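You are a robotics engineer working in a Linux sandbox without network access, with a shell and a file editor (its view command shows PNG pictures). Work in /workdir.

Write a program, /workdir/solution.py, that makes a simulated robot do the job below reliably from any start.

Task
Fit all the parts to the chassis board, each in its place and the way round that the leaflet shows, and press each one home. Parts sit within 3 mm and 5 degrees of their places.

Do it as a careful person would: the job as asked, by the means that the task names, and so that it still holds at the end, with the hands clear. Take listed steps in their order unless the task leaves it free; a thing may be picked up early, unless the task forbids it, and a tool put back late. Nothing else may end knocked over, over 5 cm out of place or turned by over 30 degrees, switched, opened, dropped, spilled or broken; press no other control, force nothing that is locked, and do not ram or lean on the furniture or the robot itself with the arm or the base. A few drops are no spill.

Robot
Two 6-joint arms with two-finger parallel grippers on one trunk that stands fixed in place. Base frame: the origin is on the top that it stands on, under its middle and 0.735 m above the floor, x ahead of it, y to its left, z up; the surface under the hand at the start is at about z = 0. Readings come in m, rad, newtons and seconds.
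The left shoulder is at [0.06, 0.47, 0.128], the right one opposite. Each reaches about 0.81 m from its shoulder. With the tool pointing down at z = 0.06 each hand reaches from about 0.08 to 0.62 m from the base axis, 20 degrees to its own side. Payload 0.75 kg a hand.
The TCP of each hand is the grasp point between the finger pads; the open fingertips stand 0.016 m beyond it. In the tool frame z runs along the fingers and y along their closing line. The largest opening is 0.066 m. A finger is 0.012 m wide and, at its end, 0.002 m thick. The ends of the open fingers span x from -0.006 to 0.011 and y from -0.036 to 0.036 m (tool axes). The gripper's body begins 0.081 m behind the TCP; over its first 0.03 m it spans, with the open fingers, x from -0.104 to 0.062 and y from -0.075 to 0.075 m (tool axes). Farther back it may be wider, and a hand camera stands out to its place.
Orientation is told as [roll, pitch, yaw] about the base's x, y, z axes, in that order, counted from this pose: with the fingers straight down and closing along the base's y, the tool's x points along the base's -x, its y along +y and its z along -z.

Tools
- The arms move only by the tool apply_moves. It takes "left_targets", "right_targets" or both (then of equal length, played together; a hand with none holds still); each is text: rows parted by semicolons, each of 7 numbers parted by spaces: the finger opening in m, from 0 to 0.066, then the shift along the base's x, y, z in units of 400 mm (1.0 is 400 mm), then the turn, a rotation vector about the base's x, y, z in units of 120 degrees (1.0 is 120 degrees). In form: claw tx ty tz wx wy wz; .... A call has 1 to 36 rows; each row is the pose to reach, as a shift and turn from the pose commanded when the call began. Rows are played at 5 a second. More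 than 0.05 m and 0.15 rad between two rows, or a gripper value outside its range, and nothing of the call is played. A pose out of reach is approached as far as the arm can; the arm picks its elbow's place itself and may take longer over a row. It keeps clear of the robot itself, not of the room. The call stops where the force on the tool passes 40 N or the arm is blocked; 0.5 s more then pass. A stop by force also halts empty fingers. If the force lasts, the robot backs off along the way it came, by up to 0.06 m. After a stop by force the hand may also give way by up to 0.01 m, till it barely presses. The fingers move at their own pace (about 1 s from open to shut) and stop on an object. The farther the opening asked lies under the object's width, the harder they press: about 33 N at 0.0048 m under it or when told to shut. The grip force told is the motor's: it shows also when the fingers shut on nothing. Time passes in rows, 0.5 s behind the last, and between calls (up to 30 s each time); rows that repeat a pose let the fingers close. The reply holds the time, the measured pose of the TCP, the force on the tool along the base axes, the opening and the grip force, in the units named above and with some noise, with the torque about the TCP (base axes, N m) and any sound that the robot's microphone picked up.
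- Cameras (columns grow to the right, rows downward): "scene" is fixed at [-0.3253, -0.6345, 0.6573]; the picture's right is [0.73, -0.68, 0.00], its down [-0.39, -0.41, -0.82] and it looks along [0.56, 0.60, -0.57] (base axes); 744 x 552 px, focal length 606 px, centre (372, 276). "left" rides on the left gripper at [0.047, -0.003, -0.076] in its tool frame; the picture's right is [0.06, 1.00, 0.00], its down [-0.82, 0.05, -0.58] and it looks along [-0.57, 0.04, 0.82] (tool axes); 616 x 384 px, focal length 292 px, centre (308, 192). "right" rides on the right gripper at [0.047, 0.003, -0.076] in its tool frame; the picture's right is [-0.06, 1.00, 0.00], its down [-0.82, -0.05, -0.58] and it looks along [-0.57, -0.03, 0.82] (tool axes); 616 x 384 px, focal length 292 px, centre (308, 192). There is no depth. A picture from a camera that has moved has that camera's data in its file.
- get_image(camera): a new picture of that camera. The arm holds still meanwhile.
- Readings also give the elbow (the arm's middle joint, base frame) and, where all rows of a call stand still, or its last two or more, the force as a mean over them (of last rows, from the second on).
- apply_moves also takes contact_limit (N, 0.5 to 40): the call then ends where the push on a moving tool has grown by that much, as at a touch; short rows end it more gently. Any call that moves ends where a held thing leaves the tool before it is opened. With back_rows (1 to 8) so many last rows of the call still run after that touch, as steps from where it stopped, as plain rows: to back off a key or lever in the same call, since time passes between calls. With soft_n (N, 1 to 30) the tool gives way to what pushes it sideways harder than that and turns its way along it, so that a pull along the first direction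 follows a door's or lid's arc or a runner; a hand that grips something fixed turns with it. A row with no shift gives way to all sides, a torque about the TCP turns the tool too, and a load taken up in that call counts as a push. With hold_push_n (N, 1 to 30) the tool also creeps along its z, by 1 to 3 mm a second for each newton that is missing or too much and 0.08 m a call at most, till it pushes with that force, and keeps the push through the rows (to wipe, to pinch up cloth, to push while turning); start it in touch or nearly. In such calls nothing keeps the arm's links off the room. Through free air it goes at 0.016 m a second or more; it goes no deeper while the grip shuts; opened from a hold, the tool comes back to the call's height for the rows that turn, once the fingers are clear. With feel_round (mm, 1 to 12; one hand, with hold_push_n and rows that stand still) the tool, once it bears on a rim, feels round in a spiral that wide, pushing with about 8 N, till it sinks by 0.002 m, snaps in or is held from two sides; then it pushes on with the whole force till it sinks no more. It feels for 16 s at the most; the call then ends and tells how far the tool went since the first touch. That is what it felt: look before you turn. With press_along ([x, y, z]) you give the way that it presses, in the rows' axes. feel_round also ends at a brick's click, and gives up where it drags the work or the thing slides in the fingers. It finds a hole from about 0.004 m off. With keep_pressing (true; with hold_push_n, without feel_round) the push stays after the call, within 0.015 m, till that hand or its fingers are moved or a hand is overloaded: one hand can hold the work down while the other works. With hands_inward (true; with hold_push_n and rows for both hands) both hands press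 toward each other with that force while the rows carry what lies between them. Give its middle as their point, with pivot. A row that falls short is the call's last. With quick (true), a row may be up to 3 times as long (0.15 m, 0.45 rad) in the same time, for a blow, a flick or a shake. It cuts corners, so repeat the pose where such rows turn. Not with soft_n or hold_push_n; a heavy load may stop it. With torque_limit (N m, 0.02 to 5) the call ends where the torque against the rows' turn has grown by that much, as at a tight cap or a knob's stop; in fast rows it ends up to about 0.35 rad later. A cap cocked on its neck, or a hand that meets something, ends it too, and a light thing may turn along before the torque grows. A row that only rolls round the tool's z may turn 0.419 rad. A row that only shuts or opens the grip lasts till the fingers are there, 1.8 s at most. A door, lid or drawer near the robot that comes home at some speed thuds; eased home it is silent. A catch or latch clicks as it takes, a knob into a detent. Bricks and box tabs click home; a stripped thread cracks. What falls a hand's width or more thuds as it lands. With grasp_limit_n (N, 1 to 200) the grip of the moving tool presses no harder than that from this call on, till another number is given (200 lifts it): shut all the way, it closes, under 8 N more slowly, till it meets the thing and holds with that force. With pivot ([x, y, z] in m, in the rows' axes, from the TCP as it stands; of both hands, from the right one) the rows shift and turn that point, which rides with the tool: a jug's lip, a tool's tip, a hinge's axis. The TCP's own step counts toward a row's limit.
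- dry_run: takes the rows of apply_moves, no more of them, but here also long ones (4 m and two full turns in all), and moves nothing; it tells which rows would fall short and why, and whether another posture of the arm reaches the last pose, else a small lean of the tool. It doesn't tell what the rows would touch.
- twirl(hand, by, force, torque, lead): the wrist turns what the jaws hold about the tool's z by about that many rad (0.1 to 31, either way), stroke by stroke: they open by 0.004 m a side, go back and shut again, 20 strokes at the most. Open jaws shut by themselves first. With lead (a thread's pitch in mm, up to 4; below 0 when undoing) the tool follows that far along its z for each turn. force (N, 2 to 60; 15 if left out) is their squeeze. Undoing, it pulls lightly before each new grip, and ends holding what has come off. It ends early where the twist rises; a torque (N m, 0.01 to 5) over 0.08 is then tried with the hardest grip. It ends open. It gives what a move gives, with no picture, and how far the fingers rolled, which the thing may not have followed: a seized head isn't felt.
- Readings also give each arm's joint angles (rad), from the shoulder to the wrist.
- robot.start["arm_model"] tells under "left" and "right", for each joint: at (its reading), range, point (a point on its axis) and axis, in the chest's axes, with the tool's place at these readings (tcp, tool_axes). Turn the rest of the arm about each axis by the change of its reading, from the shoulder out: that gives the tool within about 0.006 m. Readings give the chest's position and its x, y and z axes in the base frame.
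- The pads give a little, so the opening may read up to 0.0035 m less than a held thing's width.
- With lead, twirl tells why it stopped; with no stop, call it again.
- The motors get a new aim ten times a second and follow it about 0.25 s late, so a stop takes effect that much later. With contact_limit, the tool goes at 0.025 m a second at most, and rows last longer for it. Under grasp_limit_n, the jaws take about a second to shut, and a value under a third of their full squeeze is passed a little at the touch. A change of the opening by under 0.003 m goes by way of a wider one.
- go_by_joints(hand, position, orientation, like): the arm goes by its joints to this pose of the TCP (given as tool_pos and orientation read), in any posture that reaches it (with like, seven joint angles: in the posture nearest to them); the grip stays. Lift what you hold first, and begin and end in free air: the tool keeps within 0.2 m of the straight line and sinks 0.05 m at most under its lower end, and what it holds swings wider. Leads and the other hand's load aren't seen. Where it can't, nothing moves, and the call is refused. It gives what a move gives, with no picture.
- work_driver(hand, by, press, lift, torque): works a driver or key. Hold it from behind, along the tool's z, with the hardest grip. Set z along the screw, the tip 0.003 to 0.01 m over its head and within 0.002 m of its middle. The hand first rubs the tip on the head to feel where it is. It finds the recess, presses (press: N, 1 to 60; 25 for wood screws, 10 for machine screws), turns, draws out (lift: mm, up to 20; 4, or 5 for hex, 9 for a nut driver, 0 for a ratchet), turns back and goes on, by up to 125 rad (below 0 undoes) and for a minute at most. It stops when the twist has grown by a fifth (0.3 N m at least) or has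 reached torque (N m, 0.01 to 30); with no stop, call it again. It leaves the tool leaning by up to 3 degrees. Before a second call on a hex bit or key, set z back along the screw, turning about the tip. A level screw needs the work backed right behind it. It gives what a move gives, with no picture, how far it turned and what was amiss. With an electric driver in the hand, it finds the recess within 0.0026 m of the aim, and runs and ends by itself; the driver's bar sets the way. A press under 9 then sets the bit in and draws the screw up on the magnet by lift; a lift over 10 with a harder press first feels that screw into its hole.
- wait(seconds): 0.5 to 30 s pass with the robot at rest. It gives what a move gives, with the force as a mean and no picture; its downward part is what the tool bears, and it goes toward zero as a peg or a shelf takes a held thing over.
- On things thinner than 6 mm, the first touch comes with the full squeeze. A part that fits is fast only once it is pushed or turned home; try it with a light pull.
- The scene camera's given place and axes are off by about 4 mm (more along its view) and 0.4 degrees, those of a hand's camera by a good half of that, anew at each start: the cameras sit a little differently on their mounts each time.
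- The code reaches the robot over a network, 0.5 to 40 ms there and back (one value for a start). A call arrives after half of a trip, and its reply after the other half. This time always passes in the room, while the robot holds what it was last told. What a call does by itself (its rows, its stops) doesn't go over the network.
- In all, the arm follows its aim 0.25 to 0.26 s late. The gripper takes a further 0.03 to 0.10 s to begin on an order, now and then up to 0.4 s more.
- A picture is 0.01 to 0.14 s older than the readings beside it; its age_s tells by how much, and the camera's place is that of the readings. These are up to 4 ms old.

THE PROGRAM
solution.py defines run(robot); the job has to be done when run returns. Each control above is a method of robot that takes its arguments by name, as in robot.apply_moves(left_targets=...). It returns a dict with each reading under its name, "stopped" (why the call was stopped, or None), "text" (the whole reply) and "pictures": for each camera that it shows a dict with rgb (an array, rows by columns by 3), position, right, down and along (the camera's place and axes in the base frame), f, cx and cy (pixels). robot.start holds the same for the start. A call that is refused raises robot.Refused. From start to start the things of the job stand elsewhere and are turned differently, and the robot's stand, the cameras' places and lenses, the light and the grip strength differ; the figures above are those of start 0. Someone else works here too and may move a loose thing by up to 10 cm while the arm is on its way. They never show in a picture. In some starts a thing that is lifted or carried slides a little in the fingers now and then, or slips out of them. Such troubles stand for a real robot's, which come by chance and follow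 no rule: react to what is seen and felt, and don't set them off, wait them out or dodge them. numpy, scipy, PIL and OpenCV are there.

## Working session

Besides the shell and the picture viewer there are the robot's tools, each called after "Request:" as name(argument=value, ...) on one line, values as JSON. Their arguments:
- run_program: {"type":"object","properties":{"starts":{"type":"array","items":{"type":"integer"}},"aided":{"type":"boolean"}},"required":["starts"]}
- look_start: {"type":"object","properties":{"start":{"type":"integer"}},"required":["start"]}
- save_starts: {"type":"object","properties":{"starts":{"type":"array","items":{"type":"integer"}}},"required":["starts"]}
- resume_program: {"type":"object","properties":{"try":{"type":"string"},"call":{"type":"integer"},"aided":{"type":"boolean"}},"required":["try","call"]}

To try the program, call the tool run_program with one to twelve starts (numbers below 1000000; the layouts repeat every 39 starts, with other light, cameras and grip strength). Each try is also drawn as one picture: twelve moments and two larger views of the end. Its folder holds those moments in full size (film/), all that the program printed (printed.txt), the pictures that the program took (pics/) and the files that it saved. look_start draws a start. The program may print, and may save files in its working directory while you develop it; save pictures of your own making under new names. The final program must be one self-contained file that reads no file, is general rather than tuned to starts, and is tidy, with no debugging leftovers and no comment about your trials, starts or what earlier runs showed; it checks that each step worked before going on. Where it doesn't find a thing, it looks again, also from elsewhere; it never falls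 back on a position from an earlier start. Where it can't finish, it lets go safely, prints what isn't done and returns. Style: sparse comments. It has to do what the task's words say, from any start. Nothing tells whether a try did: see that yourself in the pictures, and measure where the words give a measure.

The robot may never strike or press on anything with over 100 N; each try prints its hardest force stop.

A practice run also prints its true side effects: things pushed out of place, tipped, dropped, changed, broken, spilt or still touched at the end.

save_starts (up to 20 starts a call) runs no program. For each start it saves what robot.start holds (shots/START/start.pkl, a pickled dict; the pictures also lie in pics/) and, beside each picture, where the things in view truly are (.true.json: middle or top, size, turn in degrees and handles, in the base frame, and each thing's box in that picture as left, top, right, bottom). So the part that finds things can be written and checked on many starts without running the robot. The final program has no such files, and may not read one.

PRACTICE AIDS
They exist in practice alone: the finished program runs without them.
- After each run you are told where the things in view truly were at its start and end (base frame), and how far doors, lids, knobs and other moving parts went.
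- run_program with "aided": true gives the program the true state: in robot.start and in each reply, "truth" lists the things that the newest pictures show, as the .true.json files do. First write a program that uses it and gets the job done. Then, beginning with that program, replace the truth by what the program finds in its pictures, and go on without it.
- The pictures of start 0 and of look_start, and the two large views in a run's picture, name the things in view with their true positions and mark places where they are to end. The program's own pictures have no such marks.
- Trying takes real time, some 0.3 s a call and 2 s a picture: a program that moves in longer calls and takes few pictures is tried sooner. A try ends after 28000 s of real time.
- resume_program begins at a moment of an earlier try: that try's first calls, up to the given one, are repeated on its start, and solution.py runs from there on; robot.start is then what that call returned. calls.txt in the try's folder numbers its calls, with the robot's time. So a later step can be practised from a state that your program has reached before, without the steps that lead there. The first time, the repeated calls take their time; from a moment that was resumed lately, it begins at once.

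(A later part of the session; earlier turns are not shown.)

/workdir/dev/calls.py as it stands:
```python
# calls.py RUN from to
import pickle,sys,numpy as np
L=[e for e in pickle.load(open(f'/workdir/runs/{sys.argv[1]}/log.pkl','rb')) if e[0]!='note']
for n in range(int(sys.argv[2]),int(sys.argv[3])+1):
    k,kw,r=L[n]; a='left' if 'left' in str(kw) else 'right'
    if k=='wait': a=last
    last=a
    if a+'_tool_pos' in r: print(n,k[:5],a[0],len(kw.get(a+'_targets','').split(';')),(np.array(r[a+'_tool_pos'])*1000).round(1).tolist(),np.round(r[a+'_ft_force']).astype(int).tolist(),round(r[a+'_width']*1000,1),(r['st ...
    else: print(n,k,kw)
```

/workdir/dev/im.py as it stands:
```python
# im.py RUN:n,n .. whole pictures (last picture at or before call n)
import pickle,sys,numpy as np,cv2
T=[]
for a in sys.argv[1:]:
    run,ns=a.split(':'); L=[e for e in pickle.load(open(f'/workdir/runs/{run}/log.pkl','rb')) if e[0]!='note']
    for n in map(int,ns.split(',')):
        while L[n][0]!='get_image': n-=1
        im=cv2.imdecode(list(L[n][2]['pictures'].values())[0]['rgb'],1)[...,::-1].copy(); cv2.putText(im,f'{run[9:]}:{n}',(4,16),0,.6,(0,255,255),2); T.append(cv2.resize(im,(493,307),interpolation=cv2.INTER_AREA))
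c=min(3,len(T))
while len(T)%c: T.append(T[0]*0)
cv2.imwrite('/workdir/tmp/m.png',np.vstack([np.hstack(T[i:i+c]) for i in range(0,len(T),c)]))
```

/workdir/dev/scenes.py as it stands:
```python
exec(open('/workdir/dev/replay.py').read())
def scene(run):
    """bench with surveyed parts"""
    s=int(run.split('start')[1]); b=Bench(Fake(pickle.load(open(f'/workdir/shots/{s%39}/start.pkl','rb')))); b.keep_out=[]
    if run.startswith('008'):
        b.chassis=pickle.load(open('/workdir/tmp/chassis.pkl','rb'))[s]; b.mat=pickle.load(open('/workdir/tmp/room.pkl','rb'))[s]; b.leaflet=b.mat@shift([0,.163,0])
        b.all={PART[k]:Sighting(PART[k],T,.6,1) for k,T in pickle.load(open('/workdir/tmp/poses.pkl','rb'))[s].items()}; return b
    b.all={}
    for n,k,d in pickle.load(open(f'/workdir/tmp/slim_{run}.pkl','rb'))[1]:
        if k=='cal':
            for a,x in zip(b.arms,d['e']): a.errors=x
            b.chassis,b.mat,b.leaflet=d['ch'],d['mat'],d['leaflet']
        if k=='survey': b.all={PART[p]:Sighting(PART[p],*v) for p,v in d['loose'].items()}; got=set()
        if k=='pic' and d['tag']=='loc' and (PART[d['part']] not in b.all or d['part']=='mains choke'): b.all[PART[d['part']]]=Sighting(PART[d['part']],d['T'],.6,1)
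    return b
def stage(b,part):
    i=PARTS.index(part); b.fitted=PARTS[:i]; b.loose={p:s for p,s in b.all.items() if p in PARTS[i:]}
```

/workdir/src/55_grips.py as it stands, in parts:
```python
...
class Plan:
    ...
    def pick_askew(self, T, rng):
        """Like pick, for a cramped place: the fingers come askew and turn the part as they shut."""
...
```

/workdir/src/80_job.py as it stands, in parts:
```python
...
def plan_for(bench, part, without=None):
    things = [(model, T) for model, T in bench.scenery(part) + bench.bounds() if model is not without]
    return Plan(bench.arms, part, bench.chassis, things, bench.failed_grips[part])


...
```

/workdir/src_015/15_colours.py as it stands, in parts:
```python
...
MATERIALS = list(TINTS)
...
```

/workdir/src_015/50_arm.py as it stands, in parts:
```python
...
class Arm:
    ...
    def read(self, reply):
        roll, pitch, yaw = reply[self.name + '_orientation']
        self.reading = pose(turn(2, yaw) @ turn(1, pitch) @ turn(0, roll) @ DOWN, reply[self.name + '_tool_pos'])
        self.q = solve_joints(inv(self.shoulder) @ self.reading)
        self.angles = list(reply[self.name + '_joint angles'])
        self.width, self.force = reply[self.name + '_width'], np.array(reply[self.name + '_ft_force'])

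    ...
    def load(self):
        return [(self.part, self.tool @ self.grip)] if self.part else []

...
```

```bash
cd /workdir && for s in 14 24 16 25 36; do echo == $s; grep -v "settled\|slides\|held cost\|meeting\|reply\|hover\|examine\|sight" runs/016_start$s/dbg.txt | sed 's/np.float64//g; s/array//g' | python3 -c "
import sys,re
for l in sys.stdin: print(re.sub(r' +',' ',re.sub(r'(\.\d\d)\d+',r'\1',l))[:190].rstrip())"; done; python3 dev/calls.py 016_start14 14 30; python3 dev/im.py 016_start14:16,18,20,25,27,27
```

```text
== 14
[0] case 14
[0] ===== blue capacitor
[9] LOCATED blue capacitor [ 411.32 -406.45 41.89] moved [ 0.11 0.18 -0.57] up [-0.01 0. 1. ] share 0.62 lead 0.38
[9] pick right 2.1 pad [ 0. 1. 19.05] spare 14.0
[13] pre [-0.23 -0.11 0.45] 0.53 share 0.49 11.95
[15] width 23.6 for 24.49
[15] tipping 0.83 [1 1 1 1 1 1 1 1 1 1 1 1 1 1 0 0 0 0] [1 1 1 1 1 1 1 1 1 1 1 1 1 1 1 1 1 1] closing [-1. 0.04 -0.01]
[16] foam fits [(([ 0.41, 0.81, -0. , -0. , -0. , 0.34]), ((0.84), (444.10))), (([ 0.41, 0.84, -0. , -0. , -0. , 0.24]), ((0.85), (444.10)))]
[18] foam fits [(([18.18, 3.71, -0. , -0. , 0. , 5.02]), ((0.75), (284.74))), (([ 5.6 , -8.02, 0. , 0. , -0. , 34.97]), ((0.18), (328.11)))]
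[18] levered 34.0 36.49 [-2.6 -5. 11.1] 0.76
[20] foam fits [(([ 9.69, 3.2 , 0. , 0. , -0. , 11.77]), ((0.22), (288.39))), (([ 4.78, -19.56, 0. , 0. , -0. , 68.66]), ((0.06), (322.73)))]
[20] foam 0.86 0.23
[22] tipping 0.83 [1 1 1 1 1 1 1 1 1 1 1 1 1 1 0 0 0 0] [1 1 1 1 1 1 1 1 1 1 1 1 1 1 1 1 1 1] closing [-1. 0.03 -0.01]
[23] foam fits [(([ -0.67, 11.51, -0. , -0. , 0. , -25.74]), ((0.74), (452.95))), (([ 2.12, -4.22, -0. , 0. , -0. , 17.24]), ((0.51), (519.31)))]
[25] foam fits [(([22.65, -7.01, 0. , 0. , -0. , 40.8 ]), ((0.70), (324.45))), (([ -7.1 , 3.95, 0. , 0. , 0. , -10.05]), ((0.25), (351.21)))]
[25] levered 29.0 36.88 [-1.7 -5.1 3.2] 0.71
[27] foam fits [(([ 0.18, -2.11, -0. , -0. , 0. , 29.21]), ((0.30), (295.31))), (([ 3.47, -4.05, -0. , -0. , 0. , 23.28]), ((0.07), (304.97)))]
[27] foam 0.74 0.31
[31] SETBACK it sticks in the foam
== 24
[0] case 24
[0] ===== brown capacitor
[9] LOCATED brown capacitor [379.07 277.3 35.66] moved [-0.11 0.37 0.81] up [-0. 0.01 1. ] share 0.42 lead 0.17
[16] pick left 2.65 pad [ 0.18 -0.18 15.02] spare 14.0
[20] pre [-0.55 -0.04 -1.22] 1.16 share 0.4 13.79
[23] width 18.4 for 19.99
[23] tipping 0.85 [1 1 1 1 1 1 1 1 1 1 1 1 1 1 1 1 1 1] [1 1 1 1 1 1 1 1 1 1 1 1 1 1 1 1 1 1] closing [ 1. 0.01 -0.01]
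[24] foam fits [(([-0.64, 0.17, 0. , -0. , -0. , 0.27]), ((0.98), (815.85))), (([-0.64, 0.17, 0. , -0. , -0. , 0.27]), ((0.98), (815.85)))]
[26] foam fits [(([-12.54, -8.63, 0. , -0. , 0. , -15.52]), ((0.66), (571.54))), (([-12.54, -8.92, 0. , -0. , 0. , -16.49]), ((0.64), (571.62)))]
[26] levered 27.0 49.41 [-2. 6.1 10.5] 0.67
[28] foam fits [(([-7.81, 3.26, 0. , 0. , 0. , 11.81]), ((0.99), (604.21))), (([-7.81, 3.26, 0. , 0. , 0. , 11.8 ]), ((0.99), (604.01)))]
[28] foam 0.98 1.0
[39] inspect left [ 0.81 -0.31 1.7 ] [ 2.85 -4.16 4.16] share 0.72 lead 1.86 squint [-0.06 -0.16 -0.17] rest [0.16 0.16 0.35]
[46] peck [0.32 0.8 5.78] 4.7
[48] rub feel [0.15 0.73 0.66] 1.3
== 16
[0] case 16
[0] ===== delay line
[10] LOCATED delay line [392.87 415.36 34.93] moved [ 0.03 -0.56 -5.75] up [-0.01 0.01 1. ] share 0.76 lead 0.45
[10] pick left 5.64 pad [ 0. 0. 14.] spare 14.0
[13] pre [ 0.38 -0.28 -0.65] 0.37 share 0.88 9.12
[17] width 32.9 for 34.0
[17] tipping 0.85 [1 1 1 1 1 1 1 1 1 1 1 1 1 1 1 0 0 1] [1 1 1 1 1 1 1 1 1 1 1 1 1 1 1 1 1 1] closing [-0.77 0.64 0. ]
[18] foam fits [(([-0.68, 0.17, 0. , 0. , 0. , -3.43]), ((0.94), (565.63))), (([-0.68, 0.17, 0. , 0. , 0. , -3.43]), ((0.94), (565.63)))]
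[20] foam fits [(([ 1.83, -1.74, -0. , -0. , -0. , -9.38]), ((0.99), (384.38))), (([ 1.83, -1.75, -0. , -0. , -0. , -9.38]), ((0.99), (384.38)))]
[20] levered 34.8 40.74 [-2.7 3.5 5.1] 1.0
[22] foam fits [(([ 1.51, -3.01, 0. , 0. , 0. , -16.15]), ((0.98), (500.58))), (([ 1.51, -3.01, 0. , 0. , 0. , -16.15]), ((0.98), (500.59)))]
[22] foam 0.95 0.99
[34] inspect left [ 0.04 0.58 -3.25] [-20.58 -5.26 178.69] share 0.71 lead 1.7 squint [ 0.18 0.08 -0.36] rest [0.33 0.1 0.86]
[40] peck [ 0.24 -0.1 6.57] 3.4
[42] rub feel [ 0.12 -0.3 0.93] -0.1
== 25
[0] case 25
[0] ===== mains choke
[10] LOCATED mains choke [ 203.13 -409.31 14.09] moved [-0.07 0.17 -0.34] up [-0.54 -0.84 0.02] share 0.68 lead 7.14
[10] pick None 40 pad None spare None
[10] pick None 40 pad None spare None
[10] pick None 40 pad None spare None
[10] pick None 40 pad None spare None
[10] askew 1 2.68 [ 0.2 -0.14 -0.12] 25.21 15.91 [-0.27 -0. -0.96]
[14] pre [ 0.19 -0.1 0.08] 1.62 share 0.72 14.04
[18] width 14.0 for 15.91
[29] inspect right [ 0.03 0.16 -1.46] [165.87 -8.06 32.08] share 0.61 lead 5.57 squint [ 0.3 0.03 -0. ] rest [0.33 0.32 0.39]
[33] pre [ 0.1 -0.43 -0.36] 0.63 share 0.63 8.31
[35] width 23.0 for 24.0
[48] inspect left [-0.5 -1.11 0.8 ] [ 46.77 1.51 173.55] share 0.64 lead 7.61 squint [ 0.04 0.14 -0.54] rest [0.14 0.26 1.02]
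[58] peck [0.19 0.63 5.03] 3.0
[60] rub feel [ 0.46 -0.57 0.05] -1.4
== 36
[0] case 36
[0] ===== delay line
[9] LOCATED delay line [189.11 425.7 16.24] moved [4.67 2.75 0.16] up [-0.84 -0.54 -0. ] share 0.83 lead 1.25
[15] pick None 40 pad None spare None
[15] pick None 40 pad None spare None
[15] pick None 40 pad None spare None
[15] pick None 40 pad None spare None
[15] askew 0 inf [-0.01 0.05 0.1 ] 37.3 34.0 [ 0.39 0.24 -0.89]
[15] SETBACK no hand can get at it
14 apply r 5 [413.6, -405.6, 53.2] [0, -1, 2] 37.9  
15 apply r 1 [414.2, -405.3, 53.0] [1, 0, 4] 23.6  
16 get_image {'camera': 'right'}
17 apply r 20 [417.1, -394.0, 57.8] [-3, -5, 11] 34.0  
18 get_image {'camera': 'right'}
19 apply r 9 [417.7, -387.5, 74.1] [1, -2, 0] 29.8  
20 get_image {'camera': 'right'}
21 apply r 10 [418.1, -389.3, 59.9] [1, -2, 7] 30.4  
22 apply r 17 [414.9, -404.6, 56.9] [2, 1, 0] 24.1  
23 get_image {'camera': 'right'}
24 apply r 20 [416.4, -392.0, 57.7] [-2, -5, 3] 29.0  
25 get_image {'camera': 'right'}
26 apply r 10 [416.6, -385.4, 74.2] [0, -1, -3] 24.8  
27 get_image {'camera': 'right'}
28 apply r 8 [416.7, -386.1, 61.7] [1, -1, 3] 24.8  
29 apply r 17 [415.2, -403.7, 60.2] [2, 2, 0] 23.6  
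30 apply r 1 [415.4, -404.8, 59.3] [4, 2, 0] 38.5  
```

View /workdir/tmp/m.png

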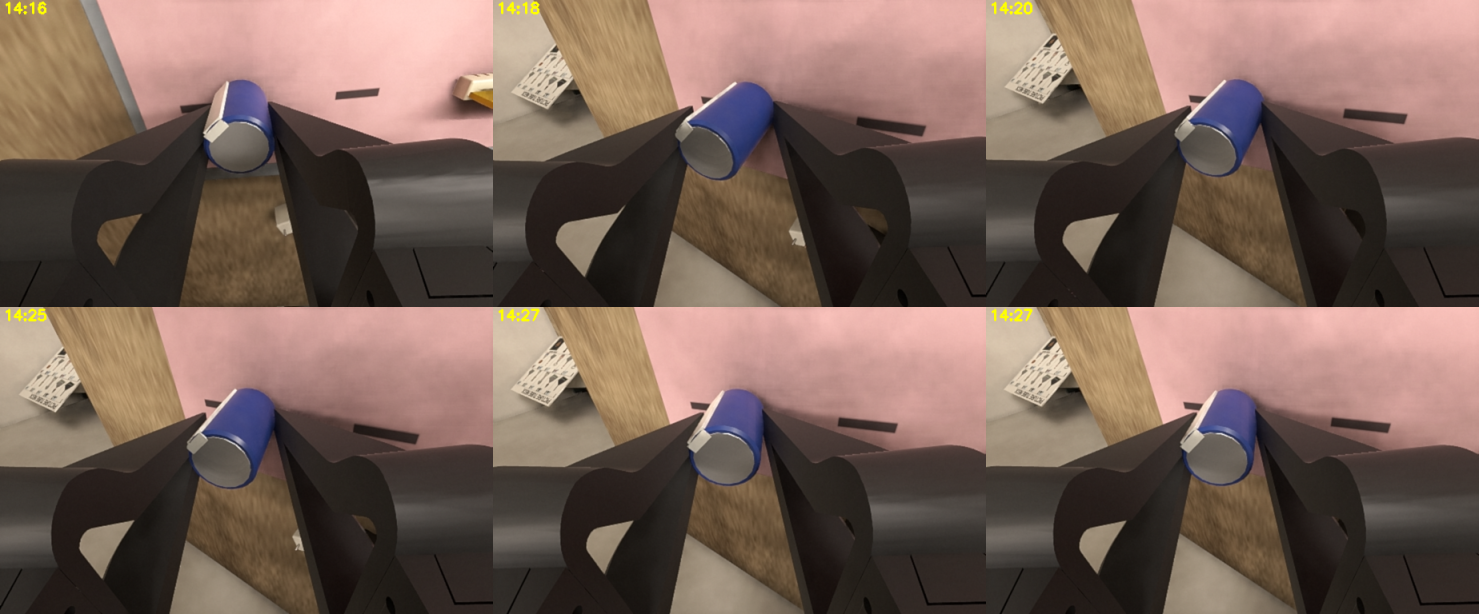

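View /workdir/runs/016_start14/film.png

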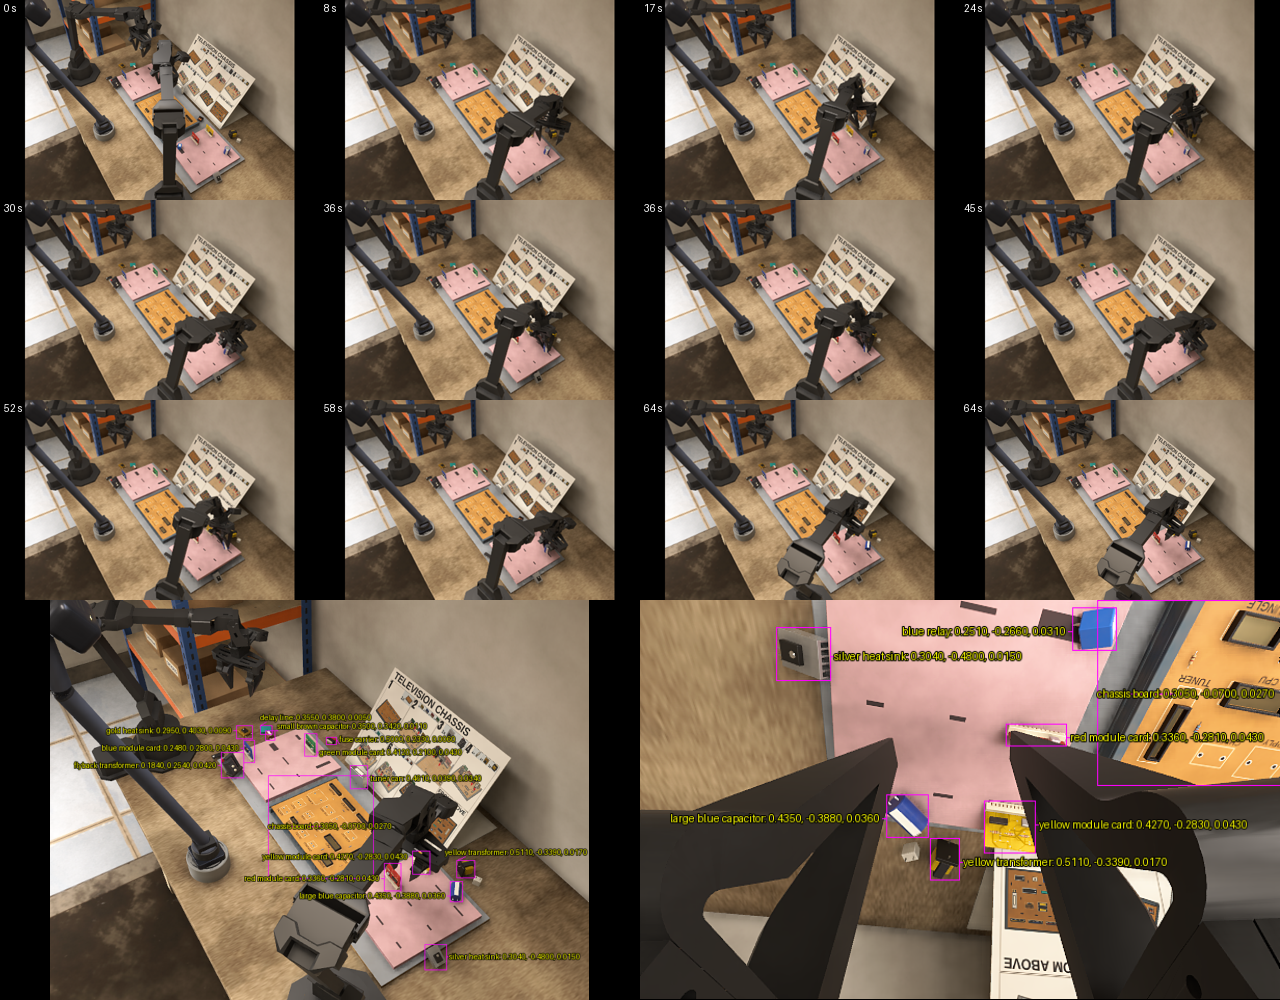

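```bash
cd /workdir
cat tmp/fakeA.txt tmp/fakeB.txt | cut -c1-420; python3 dev/slim.py 016_start36; cat > /tmp/a.py <<'E'
exec(open('/workdir/dev/scenes.py').read())
import json
for s in range(39):
    D={}
    for f in glob.glob(f'/workdir/shots/{s}/pics/*.true.json'):
        t=json.load(open(f)); t=t['things'] if isinstance(t,dict) else t
        for x in t: D[x['name']]=x
    for n,x in D.items():
        c=x['centre']; r=np.hypot(c[0]-.06,abs(c[1])-.47); r0=np.hypot(*c[:2])
        if r<.17 or r0<.19: print(s,n[:12],round(min(r,r0)*1e3),round(c[2]*1e3),end='; ')
print()
def nm(m): return getattr(m,'name',None) or next((k for k,v in globals().items() if v is m),MATERIALS[m.solids[0].material])
b=scene('013_start36'); part=PART['delay line']; stage(b,part)
T=[d['T'] for n,k,d in pickle.load(open('/workdir/tmp/slim_016_start36.pkl','rb'))[1] if k=='pic'][0]
plan=plan_for(b,part); dbg=print
for i in range(4): plan.pick_askew(T,b.rng)
th=plan.things
for drop in ('MAT','robot'):
    plan.things=[t for t in th if nm(t[0])!=drop]; print(drop); plan.pick_askew(T,b.rng)
E
python3 /tmp/a.py; python3 dev/im.py 016_start36:5,7,9
```

```text
ahead 6.653602123260498 0
0 8 red card g1 59s/1; yellow ca g1 56s/1; silver he g2 97s/1; yellow tr g1 70s/1; blue capa g2 96s/1; long chip g3 137s/2; mains cho g2 110s/1; relay g2 102s/1 | sim 744 pics 120
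ahead 15.080617904663086 0
35 16 green car g1 59s/1; red card g1 68s/1; blue card g1 67s/1; yellow ca g1 66s/1; flyback t g2 112s/1; silver he g2 104s/1; yellow tr g1 65s/1; gold heat g2 94s/1; tuner g2 90s/3; blue capa g2 100s/1; brown cap g2 94s/2; delay lin g1 66s/1; long chip g1 65s/1; mains cho g2 95s/1; fuse carr g1 57s/1; short chi g1 68s/2 | sim 1290 pics 206
ahead 19.658440589904785 0
21 18 green car g1 61s/1; red card g1 69s/1; blue card g1 72s/2; yellow ca g1 62s/3; flyback t g2 108s/2; silver he g2 95s/3; yellow tr g1 67s/1; gold heat g2 106s/1; tuner g1 73s/1; blue capa g2 110s/2; brown cap g2 97s/2; delay lin g2 102s/2; long chip g3 145s/2; mains cho g2 98s/1; fuse carr g2 88s/1; relay g2 105s/2; thermisto g2 92s/2; short chi g4 189s/2 | sim 1752 pics 274
ahead 15.926316976547241 0
15 16 green car g1 57s/1; red card g1 64s/1; blue card g1 64s/1; yellow ca g1 69s/1; flyback t g2 116s/1; silver he g2 88s/1; yellow tr g1 69s/1; gold heat g1 69s/1; tuner g1 55s/1; blue capa g1 66s/1; brown cap g2 107s/2; delay lin g2 107s/2; long chip g1 63s/1; mains cho g2 88s/1; fuse carr g1 64s/1; short chi g1 69s/1 | sim 1238 pics 194
ahead 15.120930671691895 0
20 16 green car g1 60s/1; red card g1 66s/1; blue card g1 72s/1; yellow ca g1 70s/1; flyback t g3 151s/2; silver he g2 103s/1; yellow tr g2 102s/1; gold heat g1 56s/1; tuner g1 60s/1; blue capa g2 100s/2; brown cap g2 97s/1; delay lin g2 106s/2; long chip g1 65s/1; mains cho g2 108s/1; fuse carr g2 99s/1; short chi g2 107s/2 | sim 1444 pics 224
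ahead 17.145745992660522 0
29 16 green car g1 60s/1; red card g1 66s/1; blue card g1 72s/1; yellow ca g1 71s/1; flyback t g1 64s/1; silver he g2 105s/1; yellow tr g2 93s/2; gold heat g2 107s/2; tuner g1 68s/3; blue capa g2 109s/2; brown cap g1 65s/1; delay lin g2 99s/2; long chip g1 56s/1; mains cho g2 101s/1; fuse carr g1 55s/2; short chi g1 66s/5 | sim 1283 pics 200
ahead 16.860411405563354 0
5 17 green car g1 60s/1; red card g1 67s/1; blue card g1 57s/1; yellow ca g2 96s/1; flyback t g1 64s/1; silver he g2 99s/1; yellow tr g2 96s/1; gold heat g3 140s/2; tuner g1 62s/1; blue capa g2 104s/2; brown cap g2 111s/1; delay lin g2 106s/2; long chip g1 69s/1; mains cho g2 111s/1; fuse carr g1 62s/1; relay g2 98s/2; short chi g3 135s/2 | sim 1550 pics 248
ahead 15.63304328918457 0
8 17 green car g1 61s/1; red card g1 67s/1; blue card g1 62s/1; yellow ca g1 62s/1; flyback t g3 149s/2; silver he g2 94s/1; yellow tr g1 65s/1; gold heat g2 105s/1; tuner g3 146s/3; blue capa g2 106s/1; brown cap g3 120s/2; delay lin g2 95s/2; long chip g1 60s/1; mains cho g2 95s/1; fuse carr g1 61s/1; relay g2 98s/2; short chi g1 54s/1 | sim 1515 pics 246
ahead 15.376935005187988 0
14 18 green car g1 67s/1; red card g1 72s/1; blue card g1 65s/1; yellow ca g1 68s/1; flyback t g1 66s/1; silver he g2 110s/1; yellow tr g2 120s/2; gold heat g2 93s/1; tuner g1 76s/1; blue capa g1 70s/1; brown cap g2 98s/2; delay lin g2 93s/2; long chip g1 54s/1; mains cho g2 99s/1; fuse carr g2 87s/1; relay g1 59s/1; thermisto g2 106s/2; short chi g3 141s/3 | sim 1563 pics 249
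0 large blue c 168 13; 0 small brown  157 10; 2 small brown  120 10; 4 small brown  164 10; 10 gold heat si 187 20; 10 small brown  153 10; 16 large blue c 169 12; 18 flyback tran 165 20; 20 fuse carrier 153 6; 21 long chip 152 18; 22 small brown  145 21; 22 long chip 155 8; 25 mains choke 157 12; 28 yellow trans 164 14; 28 small brown  160 10; 31 small brown  157 10; 32 delay line 140 5; 34 mains choke 128 12; 34 blue relay 157 10; 36 delay line 135 16; 
askew 0 4.215255708015624 [ 0.081 -0.056 -0.341] 46.570723579747025 34.0 [-0.29  -0.093 -0.952]
askew 0 5.890366792688553 [ 0.153 -0.033 -0.487] 47.37515597127926 34.0 [-0.287 -0.012 -0.958]
askew 0 5.612671052343801 [ 0.234  0.1   -0.414] 45.17594300825953 34.0 [-0.406 -0.028 -0.913]
askew 0 2.9954770273075746 [-0.1    0.143  0.333] 45.727589709576314 28.0 [-0.373  0.447 -0.813]
MAT
askew 0 0.6519804339237355 [-0.061  0.133  0.009] 40.127883692265094 28.0 [-0.372  0.471 -0.8  ]
robot
askew 0 4.347209503453173 [-0.018  0.037 -0.029] 35.18616735449977 34.0 [-0.377 -0.275 -0.885]
```

View /workdir/tmp/m.png

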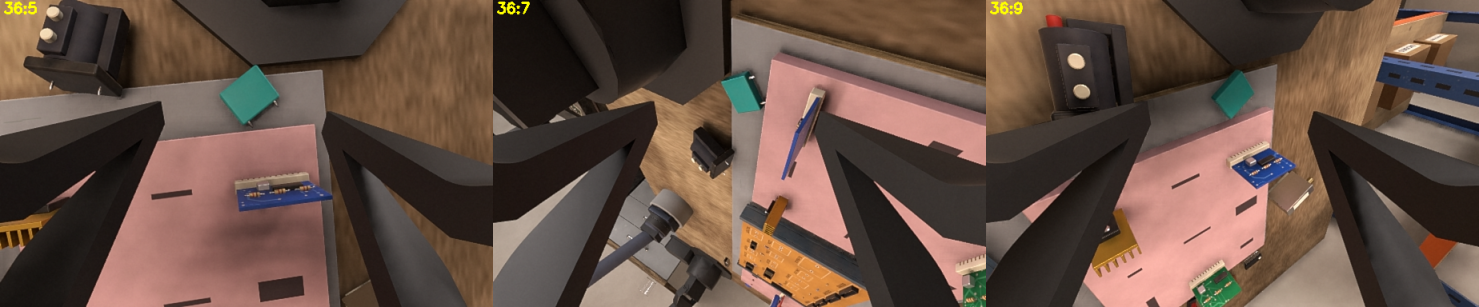

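```bash
cd /workdir && cat tmp/t26.txt | tail -50 && wc -l src/* && cat build.py
```

```text
   157 src/10_geometry.py
    51 src/15_colours.py
   140 src/20_solids.py
    76 src/25_parts.py
    53 src/27_room.py
   161 src/30_views.py
   175 src/35_search.py
    69 src/40_furniture.py
   195 src/50_arm.py
   224 src/55_grips.py
   316 src/60_bench.py
   196 src/65_survey.py
   208 src/70_steps.py
   105 src/75_seating.py
   159 src/80_job.py
  2285 total
import glob,sys
s=''.join(open(f).read() for f in sorted(glob.glob('/workdir/src/*.py')))
if sys.argv[1:]==['final']: s=''.join(l for l in s.splitlines(True) if not l.lstrip().startswith(('dbg(','note(')))
else: s+=''.join(open(f).read() for f in sys.argv[1:])+open('/workdir/dev/wrap.py').read()
compile(s,'solution.py','exec'); open('/workdir/solution.py','w').write(s); print(len(s.splitlines()),'lines')
```

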